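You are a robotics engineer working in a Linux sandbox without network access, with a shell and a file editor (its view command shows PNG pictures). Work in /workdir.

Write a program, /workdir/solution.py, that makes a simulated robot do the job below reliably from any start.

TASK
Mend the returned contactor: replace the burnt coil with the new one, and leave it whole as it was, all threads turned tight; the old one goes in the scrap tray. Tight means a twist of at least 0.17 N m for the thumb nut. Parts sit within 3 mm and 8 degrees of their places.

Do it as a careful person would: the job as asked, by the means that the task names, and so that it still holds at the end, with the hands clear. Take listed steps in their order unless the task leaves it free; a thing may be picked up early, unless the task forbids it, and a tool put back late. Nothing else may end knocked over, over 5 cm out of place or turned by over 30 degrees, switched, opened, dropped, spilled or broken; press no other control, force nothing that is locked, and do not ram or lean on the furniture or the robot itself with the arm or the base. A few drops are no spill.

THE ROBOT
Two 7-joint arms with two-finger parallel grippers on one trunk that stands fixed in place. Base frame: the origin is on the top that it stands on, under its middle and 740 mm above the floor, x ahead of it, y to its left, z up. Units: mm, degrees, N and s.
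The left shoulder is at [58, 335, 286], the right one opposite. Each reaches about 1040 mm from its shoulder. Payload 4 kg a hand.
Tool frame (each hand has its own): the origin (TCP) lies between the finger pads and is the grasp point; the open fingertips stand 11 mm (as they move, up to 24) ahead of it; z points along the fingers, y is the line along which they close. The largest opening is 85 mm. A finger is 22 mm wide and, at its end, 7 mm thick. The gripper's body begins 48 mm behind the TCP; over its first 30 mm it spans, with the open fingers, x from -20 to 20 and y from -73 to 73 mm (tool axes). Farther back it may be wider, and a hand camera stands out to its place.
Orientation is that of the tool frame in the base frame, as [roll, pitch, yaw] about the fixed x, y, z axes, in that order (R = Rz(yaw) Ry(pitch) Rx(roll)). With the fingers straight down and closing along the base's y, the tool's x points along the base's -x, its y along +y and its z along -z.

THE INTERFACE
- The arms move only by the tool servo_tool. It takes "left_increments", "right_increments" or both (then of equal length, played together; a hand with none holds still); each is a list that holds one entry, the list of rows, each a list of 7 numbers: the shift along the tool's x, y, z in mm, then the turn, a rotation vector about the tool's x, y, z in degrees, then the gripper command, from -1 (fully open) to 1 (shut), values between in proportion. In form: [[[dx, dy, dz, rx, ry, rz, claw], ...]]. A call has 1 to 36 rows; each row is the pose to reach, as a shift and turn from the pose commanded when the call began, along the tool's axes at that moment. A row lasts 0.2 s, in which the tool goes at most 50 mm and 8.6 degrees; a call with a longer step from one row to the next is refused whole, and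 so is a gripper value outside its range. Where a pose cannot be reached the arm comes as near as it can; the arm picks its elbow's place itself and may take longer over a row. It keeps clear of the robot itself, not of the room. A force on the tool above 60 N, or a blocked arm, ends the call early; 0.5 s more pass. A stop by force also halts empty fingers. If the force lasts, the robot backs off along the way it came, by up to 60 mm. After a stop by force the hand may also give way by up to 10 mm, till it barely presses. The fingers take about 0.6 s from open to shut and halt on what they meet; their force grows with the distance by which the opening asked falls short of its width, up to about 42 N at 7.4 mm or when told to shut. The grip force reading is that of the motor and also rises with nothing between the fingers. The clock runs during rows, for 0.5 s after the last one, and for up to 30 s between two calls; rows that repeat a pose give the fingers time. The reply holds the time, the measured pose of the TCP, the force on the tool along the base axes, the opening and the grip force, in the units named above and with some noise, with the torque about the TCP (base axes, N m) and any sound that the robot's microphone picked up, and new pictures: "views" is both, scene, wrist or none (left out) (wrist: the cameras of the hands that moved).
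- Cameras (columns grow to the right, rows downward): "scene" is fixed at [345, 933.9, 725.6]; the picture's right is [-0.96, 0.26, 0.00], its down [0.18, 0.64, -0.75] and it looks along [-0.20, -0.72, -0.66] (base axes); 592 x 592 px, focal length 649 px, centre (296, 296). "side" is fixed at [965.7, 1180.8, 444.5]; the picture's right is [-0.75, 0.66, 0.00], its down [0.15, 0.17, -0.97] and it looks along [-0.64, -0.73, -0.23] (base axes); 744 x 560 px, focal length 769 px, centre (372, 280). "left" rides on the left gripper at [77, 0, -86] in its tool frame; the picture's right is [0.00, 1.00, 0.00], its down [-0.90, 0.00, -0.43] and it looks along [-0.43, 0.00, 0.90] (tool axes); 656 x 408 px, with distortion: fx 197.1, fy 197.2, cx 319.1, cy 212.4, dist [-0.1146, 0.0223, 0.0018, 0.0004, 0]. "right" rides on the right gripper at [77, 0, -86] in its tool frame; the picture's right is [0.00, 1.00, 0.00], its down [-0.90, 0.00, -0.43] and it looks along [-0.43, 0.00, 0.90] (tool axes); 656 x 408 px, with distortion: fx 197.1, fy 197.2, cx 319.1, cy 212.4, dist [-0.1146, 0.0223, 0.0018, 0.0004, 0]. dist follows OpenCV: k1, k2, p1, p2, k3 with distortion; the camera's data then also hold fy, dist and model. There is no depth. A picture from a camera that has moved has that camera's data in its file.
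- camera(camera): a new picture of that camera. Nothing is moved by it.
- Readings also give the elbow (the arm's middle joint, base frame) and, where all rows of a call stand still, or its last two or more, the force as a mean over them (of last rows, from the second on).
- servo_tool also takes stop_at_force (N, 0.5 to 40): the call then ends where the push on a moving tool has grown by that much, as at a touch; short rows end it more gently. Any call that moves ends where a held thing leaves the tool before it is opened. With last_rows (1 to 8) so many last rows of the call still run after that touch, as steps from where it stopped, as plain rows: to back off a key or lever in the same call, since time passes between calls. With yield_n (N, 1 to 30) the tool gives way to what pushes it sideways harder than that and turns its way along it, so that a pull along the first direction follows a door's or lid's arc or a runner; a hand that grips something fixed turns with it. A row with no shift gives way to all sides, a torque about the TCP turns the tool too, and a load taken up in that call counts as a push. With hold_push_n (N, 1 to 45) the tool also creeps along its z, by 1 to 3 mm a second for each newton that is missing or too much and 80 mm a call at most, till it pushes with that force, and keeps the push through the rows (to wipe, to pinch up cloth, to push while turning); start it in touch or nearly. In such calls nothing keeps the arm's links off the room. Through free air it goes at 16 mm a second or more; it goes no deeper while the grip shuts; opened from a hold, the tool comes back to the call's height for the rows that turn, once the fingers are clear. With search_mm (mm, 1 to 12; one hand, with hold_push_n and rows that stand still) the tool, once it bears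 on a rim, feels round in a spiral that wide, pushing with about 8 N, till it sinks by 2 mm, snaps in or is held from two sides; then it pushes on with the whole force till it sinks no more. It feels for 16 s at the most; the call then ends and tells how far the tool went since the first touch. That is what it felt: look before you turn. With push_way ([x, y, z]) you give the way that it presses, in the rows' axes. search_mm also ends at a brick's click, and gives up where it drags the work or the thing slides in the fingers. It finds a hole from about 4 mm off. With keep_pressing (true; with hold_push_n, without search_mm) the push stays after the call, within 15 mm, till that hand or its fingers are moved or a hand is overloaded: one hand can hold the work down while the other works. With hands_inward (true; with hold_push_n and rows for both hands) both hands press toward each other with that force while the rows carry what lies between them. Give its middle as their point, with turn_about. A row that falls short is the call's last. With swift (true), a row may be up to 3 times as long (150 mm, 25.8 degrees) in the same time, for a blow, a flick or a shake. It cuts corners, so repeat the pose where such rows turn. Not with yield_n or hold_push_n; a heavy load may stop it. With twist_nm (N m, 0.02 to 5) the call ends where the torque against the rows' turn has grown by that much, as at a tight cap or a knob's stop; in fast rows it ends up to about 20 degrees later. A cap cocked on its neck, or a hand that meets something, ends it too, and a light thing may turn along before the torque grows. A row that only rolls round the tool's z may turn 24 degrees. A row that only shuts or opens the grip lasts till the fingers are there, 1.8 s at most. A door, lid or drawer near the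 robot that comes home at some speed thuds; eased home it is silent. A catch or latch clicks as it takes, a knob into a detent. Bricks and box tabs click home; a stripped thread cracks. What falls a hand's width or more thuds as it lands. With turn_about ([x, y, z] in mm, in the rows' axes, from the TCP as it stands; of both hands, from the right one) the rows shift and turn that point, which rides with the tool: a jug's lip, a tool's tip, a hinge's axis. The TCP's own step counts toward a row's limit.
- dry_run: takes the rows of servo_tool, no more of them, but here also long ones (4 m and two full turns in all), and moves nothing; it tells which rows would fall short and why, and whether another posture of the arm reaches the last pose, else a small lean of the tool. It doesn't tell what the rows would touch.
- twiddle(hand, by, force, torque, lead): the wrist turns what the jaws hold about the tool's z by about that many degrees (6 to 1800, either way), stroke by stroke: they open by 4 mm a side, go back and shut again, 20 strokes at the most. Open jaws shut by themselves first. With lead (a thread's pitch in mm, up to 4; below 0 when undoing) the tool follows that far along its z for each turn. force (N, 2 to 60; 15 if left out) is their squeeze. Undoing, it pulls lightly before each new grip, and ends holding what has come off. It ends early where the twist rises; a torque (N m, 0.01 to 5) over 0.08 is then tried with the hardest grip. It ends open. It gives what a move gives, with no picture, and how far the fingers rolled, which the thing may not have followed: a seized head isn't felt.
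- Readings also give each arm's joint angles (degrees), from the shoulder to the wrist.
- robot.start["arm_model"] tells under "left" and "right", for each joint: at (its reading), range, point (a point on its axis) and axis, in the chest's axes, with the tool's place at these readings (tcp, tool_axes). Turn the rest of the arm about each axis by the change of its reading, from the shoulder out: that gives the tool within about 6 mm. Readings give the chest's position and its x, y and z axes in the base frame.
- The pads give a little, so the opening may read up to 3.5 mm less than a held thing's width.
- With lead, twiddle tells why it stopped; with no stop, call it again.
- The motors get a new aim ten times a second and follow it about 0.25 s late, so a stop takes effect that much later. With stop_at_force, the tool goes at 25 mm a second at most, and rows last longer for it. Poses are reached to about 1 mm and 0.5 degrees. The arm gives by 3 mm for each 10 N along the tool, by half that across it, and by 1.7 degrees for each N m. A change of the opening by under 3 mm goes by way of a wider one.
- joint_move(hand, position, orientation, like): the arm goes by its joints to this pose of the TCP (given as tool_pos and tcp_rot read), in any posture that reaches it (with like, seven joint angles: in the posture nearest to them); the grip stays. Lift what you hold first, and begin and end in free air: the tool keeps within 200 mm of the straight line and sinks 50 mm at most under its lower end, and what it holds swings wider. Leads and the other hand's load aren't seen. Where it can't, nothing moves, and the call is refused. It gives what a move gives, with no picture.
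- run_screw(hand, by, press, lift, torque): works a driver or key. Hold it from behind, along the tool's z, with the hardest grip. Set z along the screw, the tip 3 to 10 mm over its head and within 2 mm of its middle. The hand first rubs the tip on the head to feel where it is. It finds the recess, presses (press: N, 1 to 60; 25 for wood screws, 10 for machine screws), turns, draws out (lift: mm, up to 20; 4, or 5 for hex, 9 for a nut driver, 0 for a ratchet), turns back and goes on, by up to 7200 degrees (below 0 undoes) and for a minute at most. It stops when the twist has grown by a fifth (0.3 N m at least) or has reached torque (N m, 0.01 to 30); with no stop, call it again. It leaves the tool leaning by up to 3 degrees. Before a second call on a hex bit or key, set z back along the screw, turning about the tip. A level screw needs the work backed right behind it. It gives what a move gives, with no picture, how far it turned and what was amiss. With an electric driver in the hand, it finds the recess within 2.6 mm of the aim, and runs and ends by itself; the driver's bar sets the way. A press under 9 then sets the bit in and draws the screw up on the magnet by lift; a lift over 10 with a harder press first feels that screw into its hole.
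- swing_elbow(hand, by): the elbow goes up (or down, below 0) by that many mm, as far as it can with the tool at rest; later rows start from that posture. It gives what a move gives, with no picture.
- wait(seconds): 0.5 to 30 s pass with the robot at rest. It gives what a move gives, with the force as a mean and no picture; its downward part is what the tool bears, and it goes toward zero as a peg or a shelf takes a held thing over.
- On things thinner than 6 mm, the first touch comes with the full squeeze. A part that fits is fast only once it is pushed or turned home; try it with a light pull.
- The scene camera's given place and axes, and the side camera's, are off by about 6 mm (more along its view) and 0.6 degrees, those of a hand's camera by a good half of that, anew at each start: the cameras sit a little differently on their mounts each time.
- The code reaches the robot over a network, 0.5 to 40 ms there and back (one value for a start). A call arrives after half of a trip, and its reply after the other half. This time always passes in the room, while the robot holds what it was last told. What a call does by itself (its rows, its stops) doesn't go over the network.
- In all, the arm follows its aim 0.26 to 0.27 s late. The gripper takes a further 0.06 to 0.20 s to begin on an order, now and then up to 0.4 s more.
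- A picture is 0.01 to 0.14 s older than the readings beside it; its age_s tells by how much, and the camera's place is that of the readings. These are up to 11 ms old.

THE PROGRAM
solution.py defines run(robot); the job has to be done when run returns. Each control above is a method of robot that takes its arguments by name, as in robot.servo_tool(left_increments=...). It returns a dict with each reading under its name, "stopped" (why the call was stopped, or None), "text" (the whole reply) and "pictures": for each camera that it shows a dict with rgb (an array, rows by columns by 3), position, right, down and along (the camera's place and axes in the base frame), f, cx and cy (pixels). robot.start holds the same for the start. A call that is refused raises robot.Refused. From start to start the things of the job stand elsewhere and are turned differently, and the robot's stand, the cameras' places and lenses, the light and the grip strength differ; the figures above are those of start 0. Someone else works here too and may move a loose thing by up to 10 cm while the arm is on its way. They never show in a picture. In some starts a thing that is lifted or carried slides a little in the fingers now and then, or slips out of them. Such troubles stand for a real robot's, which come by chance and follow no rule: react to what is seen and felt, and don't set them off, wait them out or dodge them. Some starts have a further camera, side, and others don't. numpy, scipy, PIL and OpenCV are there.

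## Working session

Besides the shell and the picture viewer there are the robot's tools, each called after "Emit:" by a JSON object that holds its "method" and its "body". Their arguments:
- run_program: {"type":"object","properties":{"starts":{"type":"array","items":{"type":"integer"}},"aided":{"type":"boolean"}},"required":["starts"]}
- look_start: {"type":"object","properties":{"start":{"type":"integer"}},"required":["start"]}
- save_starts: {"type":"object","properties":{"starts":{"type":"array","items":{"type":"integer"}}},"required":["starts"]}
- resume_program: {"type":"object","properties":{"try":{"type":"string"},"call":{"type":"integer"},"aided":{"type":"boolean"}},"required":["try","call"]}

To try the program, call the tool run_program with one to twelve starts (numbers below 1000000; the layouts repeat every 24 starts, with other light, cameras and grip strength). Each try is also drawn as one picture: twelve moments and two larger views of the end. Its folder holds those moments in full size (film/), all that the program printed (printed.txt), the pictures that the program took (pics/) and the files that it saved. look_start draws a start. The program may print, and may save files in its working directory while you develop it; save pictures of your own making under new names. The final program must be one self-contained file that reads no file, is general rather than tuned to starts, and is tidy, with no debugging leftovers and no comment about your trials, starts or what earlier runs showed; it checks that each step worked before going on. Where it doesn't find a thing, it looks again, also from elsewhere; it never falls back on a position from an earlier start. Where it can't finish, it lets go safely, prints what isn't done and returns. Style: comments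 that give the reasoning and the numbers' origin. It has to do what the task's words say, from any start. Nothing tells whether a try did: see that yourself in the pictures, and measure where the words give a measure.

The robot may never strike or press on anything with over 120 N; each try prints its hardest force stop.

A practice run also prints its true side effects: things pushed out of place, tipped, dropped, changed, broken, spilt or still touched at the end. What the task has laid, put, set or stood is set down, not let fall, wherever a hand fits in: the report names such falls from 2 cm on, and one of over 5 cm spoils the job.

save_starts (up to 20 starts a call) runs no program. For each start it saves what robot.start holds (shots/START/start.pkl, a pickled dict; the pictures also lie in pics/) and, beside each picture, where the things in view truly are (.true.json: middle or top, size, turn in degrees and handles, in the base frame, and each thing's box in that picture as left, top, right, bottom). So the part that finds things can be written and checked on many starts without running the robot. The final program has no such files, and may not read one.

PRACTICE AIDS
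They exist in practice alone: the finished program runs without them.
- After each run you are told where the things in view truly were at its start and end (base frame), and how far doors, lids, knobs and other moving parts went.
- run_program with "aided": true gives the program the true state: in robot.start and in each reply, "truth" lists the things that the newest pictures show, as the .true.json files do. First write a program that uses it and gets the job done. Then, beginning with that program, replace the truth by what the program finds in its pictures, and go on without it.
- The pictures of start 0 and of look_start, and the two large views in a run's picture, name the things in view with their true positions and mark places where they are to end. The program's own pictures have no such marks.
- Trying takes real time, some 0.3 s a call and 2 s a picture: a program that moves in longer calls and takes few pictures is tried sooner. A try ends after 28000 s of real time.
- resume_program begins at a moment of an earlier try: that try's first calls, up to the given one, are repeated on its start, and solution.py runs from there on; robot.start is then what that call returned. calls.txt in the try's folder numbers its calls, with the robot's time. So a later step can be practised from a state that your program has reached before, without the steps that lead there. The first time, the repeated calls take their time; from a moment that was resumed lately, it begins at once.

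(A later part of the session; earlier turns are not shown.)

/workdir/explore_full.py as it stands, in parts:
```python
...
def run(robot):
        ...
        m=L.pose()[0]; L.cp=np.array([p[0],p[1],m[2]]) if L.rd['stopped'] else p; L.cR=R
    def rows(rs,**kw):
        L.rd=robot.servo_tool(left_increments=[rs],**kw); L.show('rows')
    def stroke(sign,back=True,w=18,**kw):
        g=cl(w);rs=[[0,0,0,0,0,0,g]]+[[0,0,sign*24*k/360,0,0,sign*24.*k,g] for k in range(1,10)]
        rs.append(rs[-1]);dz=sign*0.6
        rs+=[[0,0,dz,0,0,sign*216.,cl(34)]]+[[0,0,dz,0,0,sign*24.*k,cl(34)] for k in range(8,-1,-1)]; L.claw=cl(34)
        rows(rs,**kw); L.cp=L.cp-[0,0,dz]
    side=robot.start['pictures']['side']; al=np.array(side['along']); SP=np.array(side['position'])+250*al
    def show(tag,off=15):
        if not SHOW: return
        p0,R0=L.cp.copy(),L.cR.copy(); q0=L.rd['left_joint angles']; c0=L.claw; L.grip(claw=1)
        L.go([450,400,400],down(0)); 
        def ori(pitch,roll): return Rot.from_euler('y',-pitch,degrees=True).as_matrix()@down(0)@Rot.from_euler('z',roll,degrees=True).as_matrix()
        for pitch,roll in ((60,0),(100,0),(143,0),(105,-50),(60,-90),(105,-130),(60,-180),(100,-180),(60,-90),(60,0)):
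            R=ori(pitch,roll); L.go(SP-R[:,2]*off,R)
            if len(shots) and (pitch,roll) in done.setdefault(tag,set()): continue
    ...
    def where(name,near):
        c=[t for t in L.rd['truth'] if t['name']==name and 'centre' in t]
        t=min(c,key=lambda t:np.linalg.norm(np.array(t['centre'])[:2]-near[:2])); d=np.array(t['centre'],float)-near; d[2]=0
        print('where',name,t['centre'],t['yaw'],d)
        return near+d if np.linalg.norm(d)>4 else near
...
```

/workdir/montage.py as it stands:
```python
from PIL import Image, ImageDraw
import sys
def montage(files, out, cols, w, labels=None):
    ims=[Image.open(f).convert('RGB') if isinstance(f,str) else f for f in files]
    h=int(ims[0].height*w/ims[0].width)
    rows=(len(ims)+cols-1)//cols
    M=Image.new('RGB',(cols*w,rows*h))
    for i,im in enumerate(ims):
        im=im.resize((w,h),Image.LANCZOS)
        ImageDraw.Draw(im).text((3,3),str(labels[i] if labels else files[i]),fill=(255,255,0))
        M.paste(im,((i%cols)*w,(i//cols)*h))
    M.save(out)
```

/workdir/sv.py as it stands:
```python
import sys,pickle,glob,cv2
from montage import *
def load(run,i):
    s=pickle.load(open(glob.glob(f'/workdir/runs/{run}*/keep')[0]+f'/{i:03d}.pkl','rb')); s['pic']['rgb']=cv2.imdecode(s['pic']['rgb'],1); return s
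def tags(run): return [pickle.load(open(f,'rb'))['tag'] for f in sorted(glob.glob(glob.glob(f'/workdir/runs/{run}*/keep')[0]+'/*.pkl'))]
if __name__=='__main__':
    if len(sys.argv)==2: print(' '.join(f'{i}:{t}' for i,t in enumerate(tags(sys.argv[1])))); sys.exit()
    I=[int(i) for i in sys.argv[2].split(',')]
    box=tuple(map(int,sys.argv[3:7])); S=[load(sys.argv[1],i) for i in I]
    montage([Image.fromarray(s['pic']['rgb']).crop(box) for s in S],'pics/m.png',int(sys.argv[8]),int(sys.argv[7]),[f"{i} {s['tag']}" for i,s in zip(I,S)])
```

View /workdir/pics/m.png

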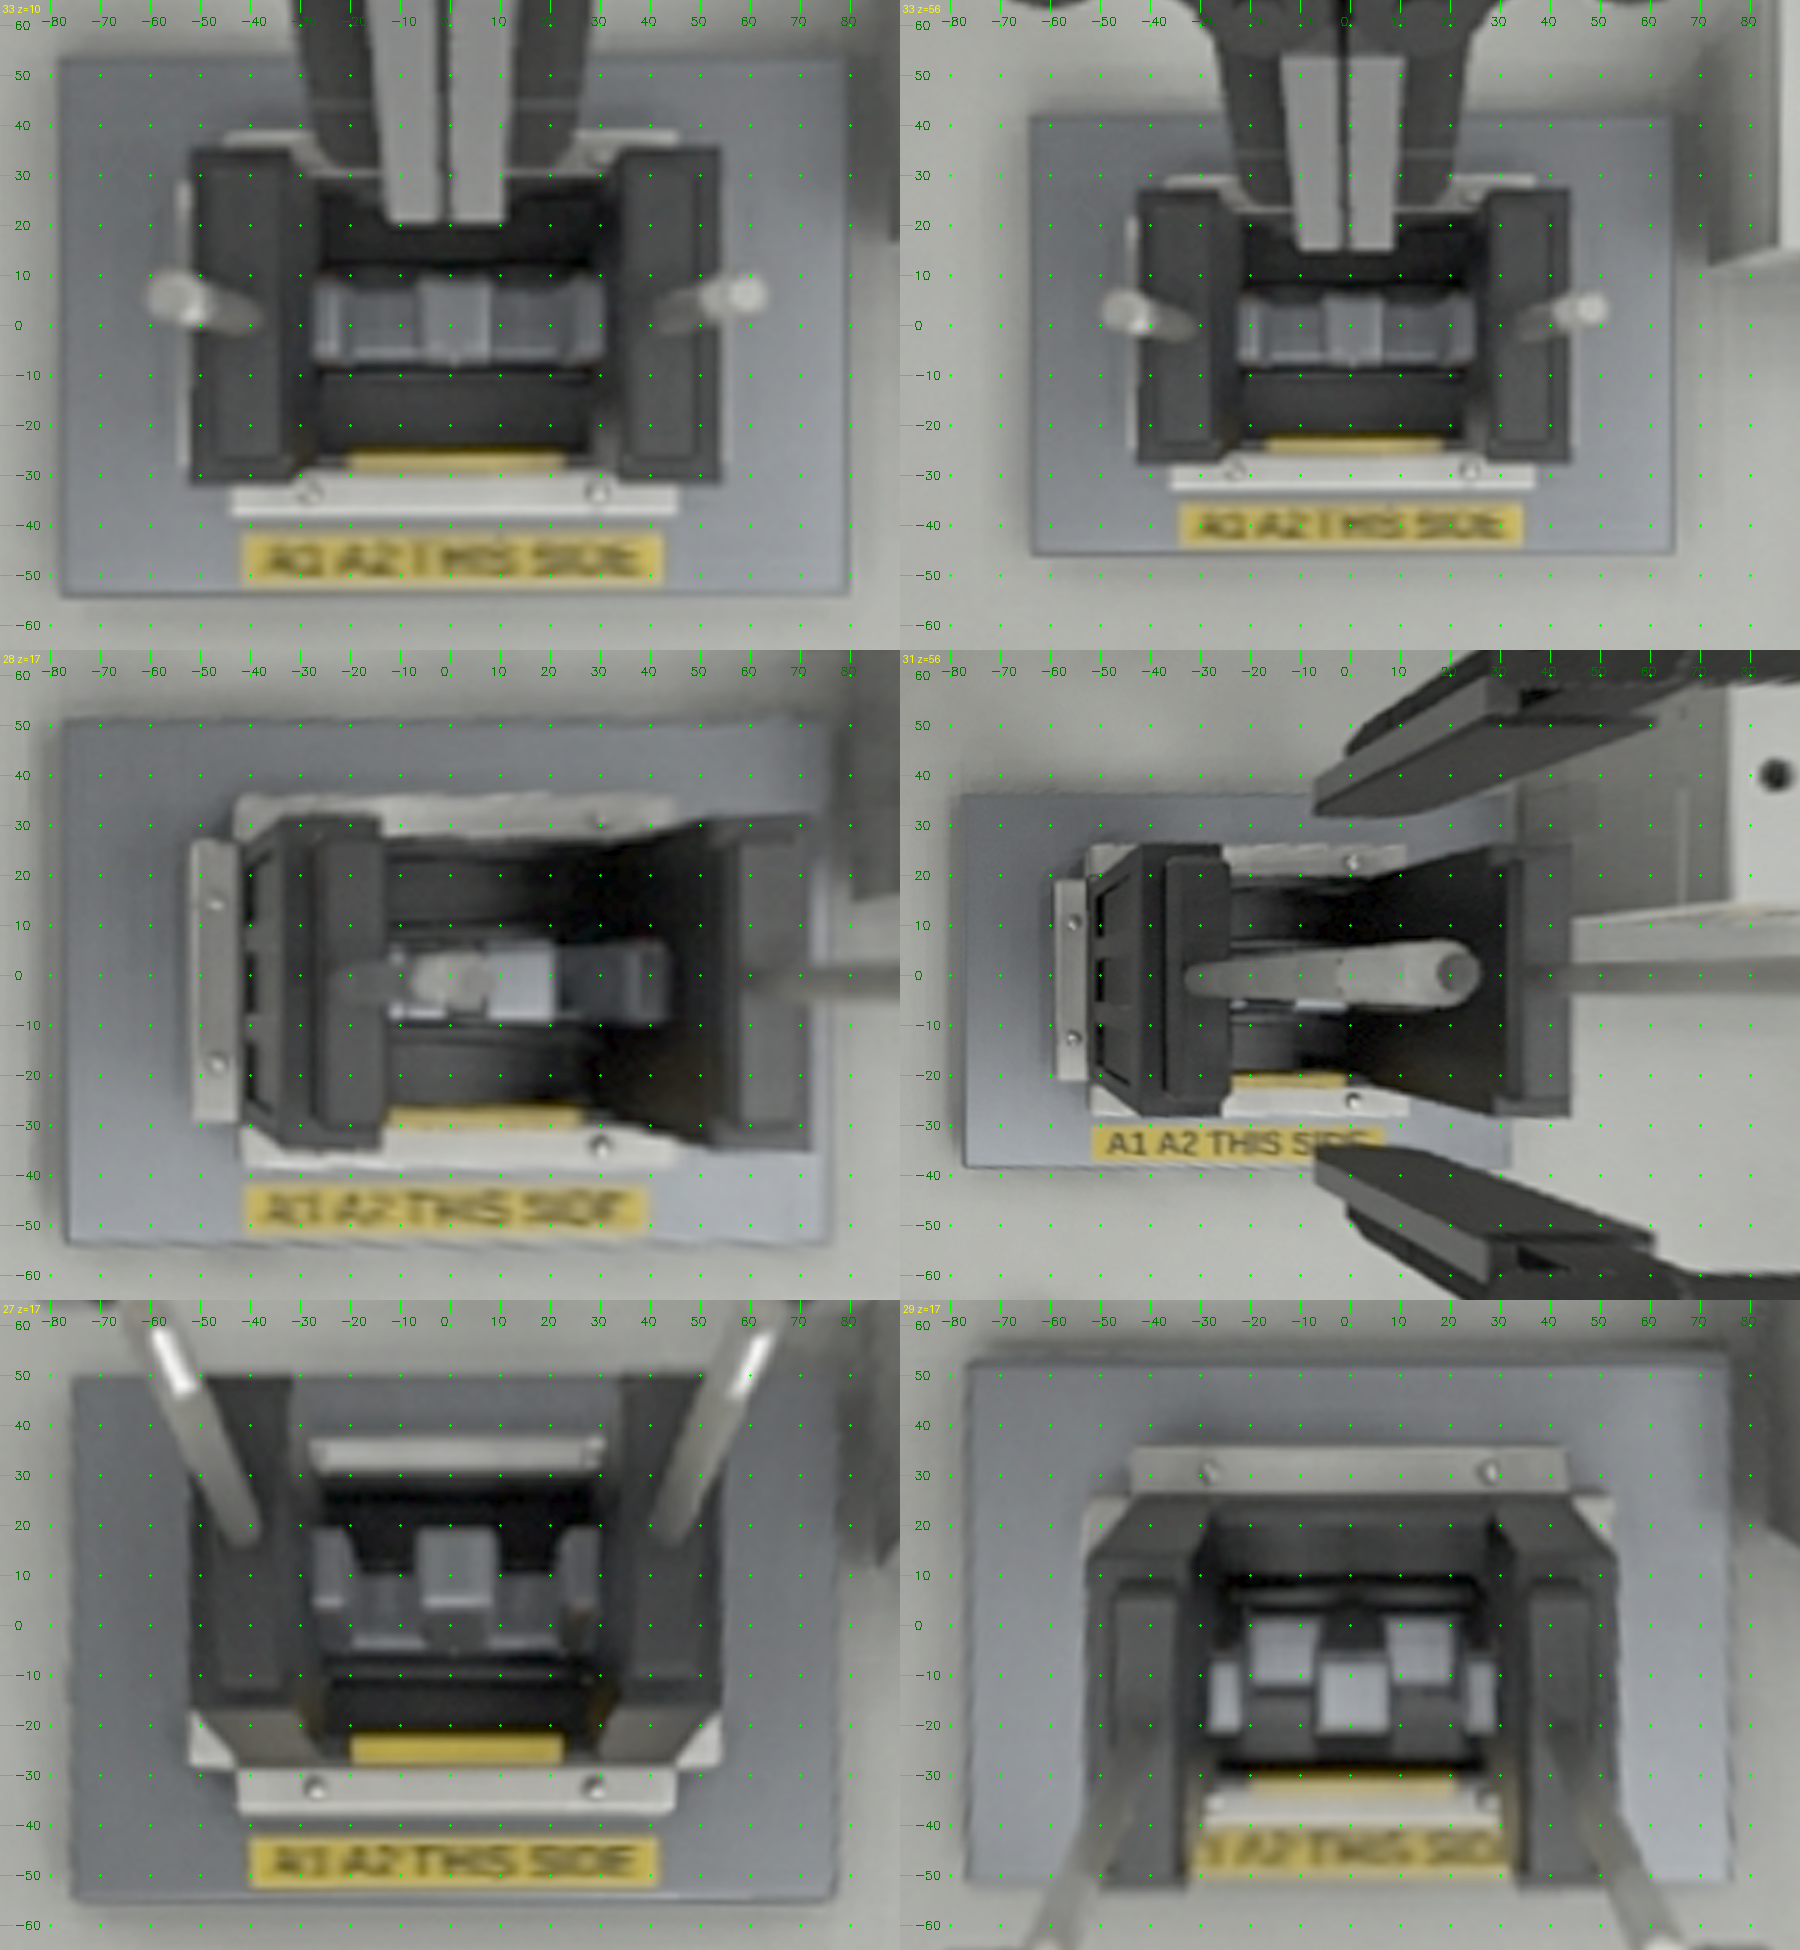

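```bash
cd /workdir; cat > src/a_head.py <<'E'
import itertools

import cv2
import numpy as np
from scipy.spatial import ConvexHull
from scipy.spatial.transform import Rotation

# ---------------------------------------------------------------------------
# Geometry. Millimetres and degrees throughout; a pose is a 4x4 matrix.
# ---------------------------------------------------------------------------

X, Y, Z = np.eye(3)


def norm(v):
    return np.linalg.norm(v, axis=-1)


def unit(v):
    v = np.asarray(v, float)
    return v / (norm(v)[..., None] + 1e-12)


def wrap(angle):
    return (angle + 180.0) % 360.0 - 180.0


def angle_between(a, b):
    return np.degrees(np.arccos(np.clip(np.sum(unit(a) * unit(b), axis=-1), -1, 1)))


def bearing(v):
    return np.degrees(np.arctan2(v[..., 1], v[..., 0]))


def rot(vector):
    return cv2.Rodrigues(np.radians(np.asarray(vector, float)))[0]


def rotvec(R):
    return Rotation.from_matrix(R).as_rotvec(degrees=True)


def swing(a, b):
    """The shortest rotation that takes the direction a to b."""
    axis = np.cross(a, b)
    if norm(axis) < 1e-9:
        axis = np.cross(a, X if abs(a[0]) < 0.9 else Y)
    return rot(unit(axis) * angle_between(a, b))


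def frame(place=(0, 0, 0), R=None):
    T = np.eye(4)
    T[:3, 3] = place
    if R is not None:
        T[:3, :3] = R
    return T


def inv(T):
    return frame(-T[:3, :3].T @ T[:3, 3], T[:3, :3].T)


def apply(T, points):
    return np.asarray(points, float) @ T[:3, :3].T + T[:3, 3]


def shifted(T, shift):
    return frame(shift) @ T


def turned(T, vector, about):
    R = rot(vector)
    return frame(about - R @ about, R) @ T


def tilt_of(T):
    return angle_between(T[:3, 2], Z)
E
cat > src/b_models.py <<'E'


# ---------------------------------------------------------------------------
# What the things look like: boxes and discs of a few materials.
# ---------------------------------------------------------------------------

# Mean and spread of each material's colour, measured against the bench top:
# log brightness, red minus green, yellow minus blue (see View.colour).
COLOURS = {
    'bench': ((0.05, 0.00, 0.00), (0.15, 0.015, 0.025)),
    'shade': ((-0.40, 0.00, 0.00), (0.30, 0.025, 0.040)),
    'grey': ((-0.10, 0.00, 0.00), (0.32, 0.020, 0.030)),
    'white': ((0.10, 0.00, 0.00), (0.25, 0.030, 0.040)),
    'metal': ((0.00, 0.00, 0.02), (0.35, 0.030, 0.050)),
    'steel': ((-0.60, -0.04, -0.08), (0.40, 0.030, 0.050)),
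    'slate': ((-0.40, -0.04, -0.10), (0.30, 0.030, 0.050)),
    'black': ((-1.45, 0.00, 0.00), (0.40, 0.050, 0.060)),
    'hole': ((-1.00, 0.10, 0.10), (0.70, 0.200, 0.200)),
    'print': ((-0.40, 0.00, 0.00), (0.50, 0.030, 0.050)),
    'brass': ((-0.25, 0.22, 0.62), (0.40, 0.080, 0.150)),
    'yellow': ((-0.20, 0.18, 0.65), (0.30, 0.080, 0.200)),
    'copper': ((-0.60, 0.55, 0.55), (0.35, 0.150, 0.120)),
    'brown': ((-0.85, 0.35, 0.28), (0.35, 0.120, 0.100)),
    'red': ((-0.70, 0.95, 0.50), (0.35, 0.250, 0.150)),
    'blue': ((-0.55, -0.35, -0.55), (0.25, 0.100, 0.150)),
}
MATERIALS = list(COLOURS)
MEAN, SPREAD = (np.array([COLOURS[m][k] for m in MATERIALS], np.float32) for k in (0, 1))
CORNERS = np.array(list(itertools.product((-1, 1), repeat=3)), float)


def box(material, x, y, z, mirror=''):
    """Ranges are (from, to), or a full width about zero. Mirrored copies by axis name."""
    lo, hi = np.array([(-r / 2, r / 2) if np.isscalar(r) else r for r in (x, y, z)], float).T
    signs = itertools.product(*[(1, -1) if axis in mirror else (1,) for axis in 'xyz'])
    return [(material, False, (lo + hi) / 2 * s, (hi - lo) / 2) for s in signs]


def disc(material, x, y, diameter, z, mirror=''):
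    r = diameter / 2
    return [(material, True, mid, half)
            for _, _, mid, half in box(material, (x - r, x + r), (y - r, y + r), z, mirror)]


class Shape:
    def __init__(self, *groups):
        self.solids = [solid for group in groups for solid in group]
        self.material = np.array([MATERIALS.index(s[0]) for s in self.solids])
        self.round, self.mid, self.half = (np.array([s[k] for s in self.solids]) for k in (1, 2, 3))
        turn = np.radians(np.arange(0, 360, 15))
        rims = np.vstack([np.c_[np.cos(turn), np.sin(turn), np.full(len(turn), z)] for z in (-1, 1)])
        points = np.vstack([mid + half * (rims if is_round else CORNERS)
                            for _, is_round, mid, half in self.solids])
        self.hull = points[ConvexHull(points).vertices]
        self.centre = (points.min(0) + points.max(0)) / 2
        self.size = np.ptp(points, axis=0)
        self.radius = norm(points - self.centre).max()

    def at(self, place):
        """The solids, moved, to build a larger shape from."""
        return [(m, is_round, mid + place, half) for m, is_round, mid, half in self.solids]

    def cast(self, eye, rays):
        """For each ray: the distance to the surface, the solid, and the axis of the face met."""
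        o = (np.asarray(eye).reshape(1, -1, 3) - self.mid[:, None]).astype(np.float32)
        d = np.where(np.abs(rays) < 1e-7, 1e-7, rays).astype(np.float32)
        half = self.half.astype(np.float32)
        near, far = [], []
        for k in range(3):
            middle, width = -o[..., k] / d[:, k], half[:, k, None] / np.abs(d[:, k])
            near.append(middle - width)
            far.append(middle + width)
        for i in np.flatnonzero(self.round):
            a = d[:, 0] ** 2 + d[:, 1] ** 2
            middle = -(o[i, :, 0] * d[:, 0] + o[i, :, 1] * d[:, 1]) / a
            miss = (o[i, :, 0] * d[:, 1] - o[i, :, 1] * d[:, 0]) ** 2 / a
            chord = (half[i, 0] ** 2 - miss) / a
            width = np.sign(chord) * np.sqrt(np.abs(chord))
            near[0][i] = near[1][i] = middle - width
            far[0][i] = far[1][i] = middle + width
        enter = np.maximum(np.maximum(near[0], near[1]), near[2])
        leave = np.minimum(np.minimum(far[0], far[1]), far[2])
        enter[(enter > leave) | (enter < 0)] = np.inf
        solid, ray = enter.argmin(0), np.arange(len(d))
        return enter[solid, ray], solid, np.argmax([n[solid, ray] for n in near], axis=0)

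    def outline(self, eye, spacing):
        """Points on all edges, with their directions and solids. Some will be hidden."""
        parts = []

        def line(i, mid, half):
            n = int(2 * norm(half) / spacing + 0.3)
            t = (2 * np.arange(n) + 1)[:, None] / max(n, 1) - 1
            parts.append(np.c_[mid + 0.9 * t * half, np.tile(unit(half), (n, 1)), np.full(n, i)])

        for i, (_, is_round, mid, half) in enumerate(self.solids):
            facing = np.where(eye > mid, 1.0, -1.0)
            # A printed patch has no thickness to speak of: only its near face counts.
            ends = [(facing[k],) if half[k] < 0.3 else (-1, 1) for k in range(3)]
            if is_round:
                turn = np.linspace(0, 2 * np.pi, max(6, int(2 * np.pi * half[0] / spacing)), endpoint=False)
                out = np.c_[np.cos(turn), np.sin(turn), 0 * turn]
                for end in ends[2]:
                    parts.append(np.c_[mid + (out + end * Z) * half, np.cross(Z, out), np.full(len(out), i)])
                toward = (eye - mid) * (1, 1, 0)
                aside = np.degrees(np.arccos(min(1.0, half[0] / (norm(toward) + 1e-9))))
                for side in (-1, 1):
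                    line(i, mid + half[0] * rot(side * aside * Z) @ unit(toward), half * Z)
            else:
                for k in range(3):
                    for corner in itertools.product(*[(0,) if j == k else ends[j] for j in range(3)]):
                        line(i, mid + half * corner, half * np.eye(3)[k])
        table = np.vstack(parts)
        return table[:, :3], table[:, 3:6], table[:, 6].astype(int)

    def distance(self, points):
        """From points in the shape's frame to its surface; below zero inside."""
        d = np.abs(points[..., None, :] - self.mid)
        gap = d - self.half
        gap[..., self.round, 0] = norm(d[..., self.round, :2]) - self.half[self.round, 0]
        gap[..., self.round, 1] = -np.inf
        return (norm(np.maximum(gap, 0)) + np.minimum(gap.max(-1), 0)).min(-1)


def coil(flange, winding, terminal, *label):
    return Shape(box(flange, 36, 42, (0, 3)), box(winding, 34, 40, (3, 28)), box(flange, 36, 42, (28, 31)),
                 box('hole', 15.2, 15.2, (-0.05, 31.05)), box(terminal, 27, (-24, -20), (20, 30)), *label)


# Measured in close pictures. Each part's origin is the middle of its underside, x runs along
# the contactor, and -y is its front, where the jig's label asks for the coil's terminals.
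JIG = Shape(box('slate', 160, 110, (0, 10)), box('yellow', 84, (-53, -42), (10, 10.2)),
            box('metal', 88, (28.5, 37.5), (10, 17), 'y'), box('metal', (44.5, 53.5), 56, (10, 17), 'x'))
HOUSING = Shape(box('black', 88, 56, (10, 16)), box('black', (27, 44), 56, (16, 56), 'x'),
                box('black', (27, 40.5), 49, (56, 63), 'x'), disc('metal', 34, 0, 6, (63, 114), 'x'),
                box('yellow', 42, (-28, -22), (16, 16.2)), box('steel', 52, 14, (16, 25)),
                box('steel', 13, 14, (25, 45)), box('steel', (19.5, 26), 14, (25, 45), 'x'))
NEW_COIL = coil('white', 'copper', 'yellow', box('print', 27, (-20.2, -20), (5, 20)))
BURNT_COIL = coil('brown', 'black', 'brown')
ARMATURE = Shape(box('steel', 52, 14, (19.5, 27)), box('steel', (19.5, 26), 14, (0, 19.5), 'x'),
                 box('steel', 13, 14, (0, 19.5)), disc('print', 0, 0, 24, (6, 19.5)),
                 box('red', 18, 46, (27, 32)), box('red', 11, 40, (32, 42)))
HEAD = Shape(box('grey', 88, 56, (38, 46)), box('grey', 88, (25, 28), (0, 38), 'y'),
             box('grey', (41, 44), 50, (0, 38), 'x'), box('shade', 82, 50, (1, 38)),
             box('red', 10, 18, (46, 46.2)), disc('hole', 34, 0, 7.5, (46, 46.05), 'x'),
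             box('brass', (15, 29), (28, 28.2), (20, 34), 'xy'), box('brass', 14, (28, 28.2), (20, 34), 'y'),
             box('black', (18, 26), (28.2, 28.3), (21.5, 29.5), 'xy'), box('black', 8, (28.2, 28.3), (21.5, 29.5), 'y'),
             box('print', 46, (-28.1, -28), (3, 16)))
NUT = Shape(disc('brass', 0, 0, 14, (0, 6)), disc('brass', 0, 0, 24.5, (6, 17)),
            disc('hole', 0, 0, 6.5, (-0.05, 17.05)))
TRAY = Shape(box('red', 150, 120, (0, 4)), box('red', 150, (56, 60), (4, 30), 'y'),
             box('red', (71, 75), 112, (4, 30), 'x'))
BOARD = Shape(box('blue', 120, 130, (0, 8)))


def fingertip(opening):
    """How far the fingertips stand ahead of the TCP: they swing on links 57 mm long."""
    return min(24.0, np.sqrt(57.15 ** 2 - (opening / 2 - 5.1) ** 2) - 32.2)


def finger_shape(opening):
    """The gripper as its own camera sees it, a little too large, to tell what it hides."""
    inner, tip = opening / 2, fingertip(opening)
    return Shape(box('black', 25, (inner - 1, inner + 9), (tip - 45, tip + 1.5), 'y'),
                 box('black', 24, (inner + 9, inner + 18), (tip - 45, tip - 4), 'y'),
                 box('black', 44, 170, (-110, tip - 37)))


class Thing:
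    def __init__(self, name, shape, pose=None):
        self.name, self.shape, self.pose = name, shape, pose

    @property
    def centre(self):
        return apply(self.pose, self.shape.centre)
E
cat > src/c_vision.py <<'E'


# ---------------------------------------------------------------------------
# Seeing: the models are laid over the pictures and moved till they match.
# ---------------------------------------------------------------------------

def sample(image, uv):
    flat = np.asarray(uv, np.float32).reshape(-1, 2)
    table = np.resize(flat, (-(-len(flat) // 512) or 1, 512, 2))
    values = cv2.remap(image, table, None, cv2.INTER_LINEAR, borderMode=cv2.BORDER_REPLICATE)
    return values.reshape(-1, 3)[:len(flat)].reshape(*uv.shape[:-1], 3)


def colour_of(tone):
    """Brightness and two hues of pixels, such that shading changes only the first."""
    r, g, b = np.moveaxis(tone, -1, 0)
    light = (r + g + b) / 3
    return np.stack([np.log(light + 0.08), (r - g) / (light + 0.15), ((r + g) / 2 - b) / (light + 0.15)], -1)


def likelihood(colour, material):
    """Log density of a colour on a material, with long tails for glints and blurred edges."""
    off = np.sum(((colour - MEAN[material]) / SPREAD[material]) ** 2, axis=-1)
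    return -4.5 * np.log1p(off / 6) - np.log(SPREAD[material]).sum(-1)


def evidence(colour, material, behind):
    """How much better a colour fits the material than whatever would be seen without it."""
    ground = np.maximum(likelihood(colour, MATERIALS.index('bench')), likelihood(colour, MATERIALS.index('shade')) - 1)
    ground = np.maximum(ground - np.where(behind == 0, 0, 2), likelihood(colour, behind))
    return np.clip(likelihood(colour, material) - np.maximum(ground, 0), -3, 3) / 3


class Camera:
    """Holds the correction to a camera's given place, in the camera's own axes."""

    def __init__(self):
        self.mount = np.eye(4)
        self.calibrated = False


class View:
    def __init__(self, picture, camera, near=()):
        self.camera, self.near = camera, list(near)
        u, _, vt = np.linalg.svd(np.column_stack([picture['right'], picture['down'], picture['along']]))
        self.given = frame(picture['position'], u @ vt)
        self.focal = np.array([picture['f'], picture.get('fy', picture['f'])])
        self.middle = np.array([picture['cx'], picture['cy']]) - 0.5
        self.dist = np.array(picture.get('dist', np.zeros(5)), float)
        rgb = np.asarray(picture['rgb'], np.float32)
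        # Most of the brighter half of a picture is bench: that sets white balance and exposure.
        pixels = rgb[::6, ::6].reshape(-1, 3)
        light = pixels.min(1)
        self.tone = rgb / np.maximum(np.median(pixels[light >= np.median(light)], axis=0), 1)

    @property
    def pose(self):
        return self.given @ self.camera.mount

    @property
    def eye(self):
        return self.pose[:3, 3]

    def project(self, points):
        """Pixel coordinates, and whether they lie in the picture."""
        local = apply(inv(self.pose), points)
        x, y = np.moveaxis(local[..., :2] / np.maximum(local[..., 2:], 1), -1, 0)
        k1, k2, p1, p2, k3 = self.dist
        r2 = np.minimum(x * x + y * y, 9)
        radial = 1 + r2 * (k1 + r2 * (k2 + r2 * k3))
        uv = self.middle + self.focal * np.stack([x * radial + 2 * p1 * x * y + p2 * (r2 + 2 * x * x),
                                                  y * radial + 2 * p2 * x * y + p1 * (r2 + 2 * y * y)], -1)
        inside = (uv > 2).all(-1) & (uv < np.array(self.tone.shape[1::-1]) - 3).all(-1)
        return uv, inside & (local[..., 2] > 20) & (r2 < 4)

    def pixel(self, point):
        """The width of a pixel at that point, in mm."""
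        return norm(point - self.eye) / self.focal[0]

    def grid(self, centre, step, count):
        """A square of points around centre, facing the camera, and its two directions."""
        across = swing(Z, unit(centre - self.eye))[:, :2].T
        ticks = np.arange(-count, count + 1) * step
        return centre + np.stack(np.meshgrid(ticks, ticks), -1) @ across, across

    def trace(self, things, points):
        """What is seen toward the points: distance, index of the thing, material, face number.

        The robot's own parts count as things past the end of the list."""
        rays = unit(points.reshape(-1, 3) - self.eye)
        depth = np.full(len(rays), np.inf)
        owner, material, face = np.full(len(rays), -1), np.zeros(len(rays), int), np.zeros(len(rays))
        for index, thing in enumerate([*things, *self.near]):
            shape, toward = thing.shape, thing.centre - self.eye
            some = np.flatnonzero(rays @ toward > np.sqrt(max(0, toward @ toward - shape.radius ** 2)) - 1)
            if not len(some):
                continue
            eye, local = apply(inv(thing.pose), self.eye), rays[some] @ thing.pose[:3, :3]
            far, solid, axis = shape.cast(eye, local)
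            nearer = far < depth[some]
            some, far, solid, axis, local = some[nearer], far[nearer], solid[nearer], axis[nearer], local[nearer]
            level = (eye + local * far[:, None])[np.arange(len(far)), axis]
            level = np.where(shape.round[solid] & (axis < 2), solid, level)
            depth[some], owner[some], material[some] = far, index, shape.material[solid]
            face[some] = 1e5 * (index + 1) + 1e3 * (4 * material[some] + axis) + level
        return [a.reshape(points.shape[:-1]) for a in (depth, owner, material, face)]


def match_edges(view, thing, others, reach):
    """Looks for each visible edge of the model within reach pixels of where it should be.

    Returns the points, the directions across the edges, the offsets found along these (mm),
    the width of a pixel there, and how clear each edge was (0 to 1)."""
    spacing = max(3 * view.pixel(thing.centre), thing.shape.radius / 16)
    points, along, _ = thing.shape.outline(apply(inv(thing.pose), view.eye), spacing)
    points, along = apply(thing.pose, points), along @ thing.pose[:3, :3].T
    across = np.cross(unit(points - view.eye), along)
    keep = view.project(points)[1] & (norm(across) > 0.3)
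    points, along, across = points[keep], along[keep], unit(across[keep])
    pixel = view.pixel(points)
    aside = across * pixel[:, None]
    depth, owner, material, face = view.trace([thing, *others], points + np.multiply.outer([-0.7, 0, 0.7], aside))
    keep = ((depth[1] > norm(points - view.eye) - 0.8) & (np.abs(face[0] - face[2]) > 0.5)
            & (owner == 0).any(0) & (owner <= len(others)).all(0))
    points, along, across, pixel, aside = (a[keep] for a in (points, along, across, pixel, aside))
    material = material[:, keep]

    # The profile across each edge, in half pixels, averaged over three pixels along it.
    offsets = np.arange(-2 * reach - 3, 2 * reach + 4) / 2
    uv = view.project(points)[0]
    step, slide = view.project(points + aside)[0] - uv, unit(view.project(points + 0.1 * along)[0] - uv)
    line = uv[:, None] + offsets[:, None] * step[:, None]
    profile = np.mean([sample(view.tone, line + s * slide[:, None]) for s in (-1, 0, 1)], axis=0)
    slope = norm(profile[:, 4:] + profile[:, 3:-1] - profile[:, 1:-3] - profile[:, :-4]) / 2
    before, peak, after = slope[:, :-2], slope[:, 1:-1], slope[:, 2:]
    contrast = peak / (profile[:, 3:-3].mean(-1) + 0.2)
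    clear = contrast ** 2 / (contrast ** 2 + 0.1 ** 2) * ((peak >= before) & (peak > after))
    colour = colour_of(profile)
    sides = likelihood(colour[:, :-6], material[0][:, None]) + likelihood(colour[:, 6:], material[2][:, None])
    merit = (np.log(clear + 1e-3) + 0.5 * np.log(contrast + 1e-3) + 0.15 * sides
             - (offsets[3:-3] / reach) ** 2)
    best = np.arange(len(points)), merit.argmax(1)
    bend = np.minimum(before[best] - 2 * peak[best] + after[best], -1e-6)
    found = offsets[3:-3][best[1]] + np.clip((before[best] - after[best]) / bend, -1, 1) / 4
    return points, across, found * pixel, pixel, clear[best]


LEVEL = (30, 30, 0.01, 0.01, 0.01, 30)    # spreads of a pose (mm, degrees): free to slide and turn
FREE = (30, 30, 30, 30, 30, 30)
MOUNT = (3, 3, 3, 0.35, 0.35, 0.35)       # the hand cameras' stated error


def fit(things, views, others, spread, reaches=(6, 4, 3, 2, 2), calibrate=False):
    """Moves the things till their edges lie on those in the pictures (Gauss-Newton).

    With calibrate, the camera's place on its mount is solved for as well."""
    stiffness = 1 / np.square([*np.tile(spread, len(things)), *(MOUNT if calibrate else [1e-4] * 6)])
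    total = np.zeros(len(stiffness))
    for reach in reaches:
        rows, offsets, weights = [], [], []
        for (i, thing), view in itertools.product(enumerate(things), views):
            rest = [t for t in (*things, *others) if t is not thing]
            points, across, found, pixel, clear = match_edges(view, thing, rest, reach)
            row, axes = np.zeros((len(points), len(total))), view.pose[:3, :3]
            row[:, 6 * i:6 * i + 6] = np.c_[across, np.radians(np.cross(points - thing.centre, across))]
            row[:, -6:] = -np.c_[across @ axes, np.radians(np.cross(points - view.eye, across)) @ axes]
            rows.append(row / pixel[:, None])
            offsets.append(found / pixel)
            weights.append(clear)
        rows, offsets, weights = np.vstack(rows), np.concatenate(offsets), np.concatenate(weights)
        step = np.zeros(len(total))
        for width in reach * np.array([1, 0.6, 0.4, 0.3, 0.25]):
            weighted = rows.T * weights / (1 + ((offsets - rows @ step) / width) ** 2)
            step = np.linalg.solve(weighted @ rows + np.diag(stiffness), weighted @ offsets - stiffness * total)
        total += step
        for thing, move in zip(things, step.reshape(-1, 6)):
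            thing.pose = shifted(turned(thing.pose, move[3:], thing.centre), move[:3])
        if calibrate:
            views[0].camera.mount = views[0].camera.mount @ frame(step[-6:-3], rot(step[-3:]))


def agreement(thing, views, others):
    """The share of the model's edges that the pictures show, and the mean evidence of its colours."""
    edges, colours = [np.zeros(10)], [np.zeros(10)]
    for view in views:
        _, _, found, pixel, clear = match_edges(view, thing, others, 2)
        edges.append(clear * np.exp(-0.5 * (found / pixel / 0.8) ** 2))
        points, _ = view.grid(thing.centre, thing.shape.radius / 18, 20)
        uv, inside = view.project(points)
        _, owner, material, _ = view.trace([thing, *others], points)
        shown = inside & (owner == 0)
        if shown.any():
            behind = view.trace(others, points[shown])[2]
            colours.append(evidence(colour_of(sample(view.tone, uv[shown])), material[shown], behind))
    return np.concatenate(edges).mean(), np.concatenate(colours).mean()
E
cat > vt.py <<'E'
import sys,glob,pickle,time
for f in ('a_head','b_models','c_vision'): exec(compile(open(f'/workdir/src/{f}.py').read(),f,'exec'))
from sv import load,tags
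from montage import *
np.set_printoptions(precision=2,suppress=True,linewidth=170)
SH={'new coil':NEW_COIL,'burnt coil':BURNT_COIL,'sprung armature':ARMATURE,'contact head':HEAD,'thumb nut':NUT,'magnet housing':HOUSING,'repair jig':JIG,'spare coil kit board':BOARD,'scrap tray':TRAY}
def from_truth(truth):
    out=[]
    for t in truth:
        if 'centre' in t and t['name'] in SH:
            sh=SH[t['name']]; R=rot(t['yaw']*Z); c=sh.centre.copy()
            if 'coil' in t['name'] and 'kit' not in t['name']: c[2]=16.5
            th=Thing(t['name'],sh,frame(np.array(t['centre'])-R@c,R)); th.tilt=t['tilt']
            if abs(th.pose[2,3])<1.1: th.pose[2,3]=0
            th.true=th.pose.copy(); out.append(th)
    return out
def mkview(s,cam):
    T=frame(*s['pose']); v=View(s['pic'],cam,[Thing('fingers',finger_shape(s['w']),T)]); v.tool=T; v.rgb=s['pic']['rgb']; return v
def overlay(v,things,others=(),size=500,centre=None,half=None):
    c=things[0].centre if centre is None else centre
    uv=v.project(c)[0]; h=half or things[0].shape.radius/v.pixel(c)*1.15; k=size/(2*h)
    M=np.array([[k,0,size/2-k*uv[0]],[0,k,size/2-k*uv[1]]])
    im=cv2.warpAffine(v.rgb,M,(size,size),flags=cv2.INTER_CUBIC); im=(255*(im/255.)**.75).astype('u1')
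    for th in things:
        p,a,f,px,cl=match_edges(v,th,[t for t in (*things,*others) if t is not th],2)
        for q,r,c_ in zip(v.project(p)[0],f/px,cl):
            q=M[:,:2]@q+M[:,2]; cv2.circle(im,(int(q[0]*16),int(q[1]*16)),24,(0,255,0) if abs(r)<.8 and c_>.4 else (255,0,255),-1,cv2.LINE_AA,4)
    return Image.fromarray(im)
def diff(a,b):
    D=inv(b)@a; return np.r_[D[:3,3],rotvec(D[:3,:3])]
E
cat > t1.py <<'E'
from vt import *
cam=Camera(); S=[load('017_start54',i) for i in (27,28,29,30,31,32,33,36)]
V=[mkview(s,cam) for s in S]; W=from_truth(S[0]['truth'])
main=[t for t in W if t.name in('repair jig','magnet housing')]; rest=[t for t in W if t not in main]
t=time.time(); fit(main,V,rest,LEVEL,calibrate=True); print(time.time()-t, diff(cam.mount,np.eye(4)))
for t in main: print(t.name,diff(t.pose,t.true),agreement(t,V,[o for o in W if o is not t]))
for t in rest[:6]:
    fit([t],V,[o for o in W if o is not t],FREE); print(t.name,diff(t.pose,t.true),agreement(t,V,[o for o in W if o is not t]))
montage([overlay(v,main[::-1],rest,640,half=75/v.pixel(main[0].centre),centre=main[0].centre-10*Z) for v in V[:5]+V[6:7]],'pics/m.png',3,640,['']*9)
E
python3 t1.py
```

```text
0.3699805736541748 [-0.96 -0.54 -1.83  0.25  0.17  0.36]
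magnet housing [ 0.43 -1.27 -0.   -0.   -0.   -0.28] (np.float64(0.5734743995227943), np.float64(0.5778993131181047))
repair jig [-0.24 -0.95  0.   -0.   -0.   -0.05] (np.float64(0.6477781144037368), np.float64(0.5457020372631081))
new coil [ 2.68 -3.17 -2.24 -0.35 -1.11  1.4 ] (np.float64(0.7455812496582696), np.float64(0.22307698003159898))
sprung armature [-1.28  0.3  -1.14  1.49  0.34 -1.48] (np.float64(0.6465467002395998), np.float64(0.48043145472979654))
contact head [ 0.47 -1.11  0.56  0.66 -0.15 -0.22] (np.float64(0.6710157330237838), np.float64(-0.2337925711401031))
thumb nut [ 0.22  1.16 -0.12  0.76 -1.5  -0.02] (np.float64(0.7796818698169252), np.float64(0.8834307500560274))
thumb nut [-0.37 -0.03 -0.52 -2.46 -1.45  0.04] (np.float64(0.7870404401536342), np.float64(0.8551630076708077))
burnt coil [ 0.25 -0.46 -0.76  0.48 -0.56 -0.19] (np.float64(0.7155450126127841), np.float64(0.7966929418406196))
```

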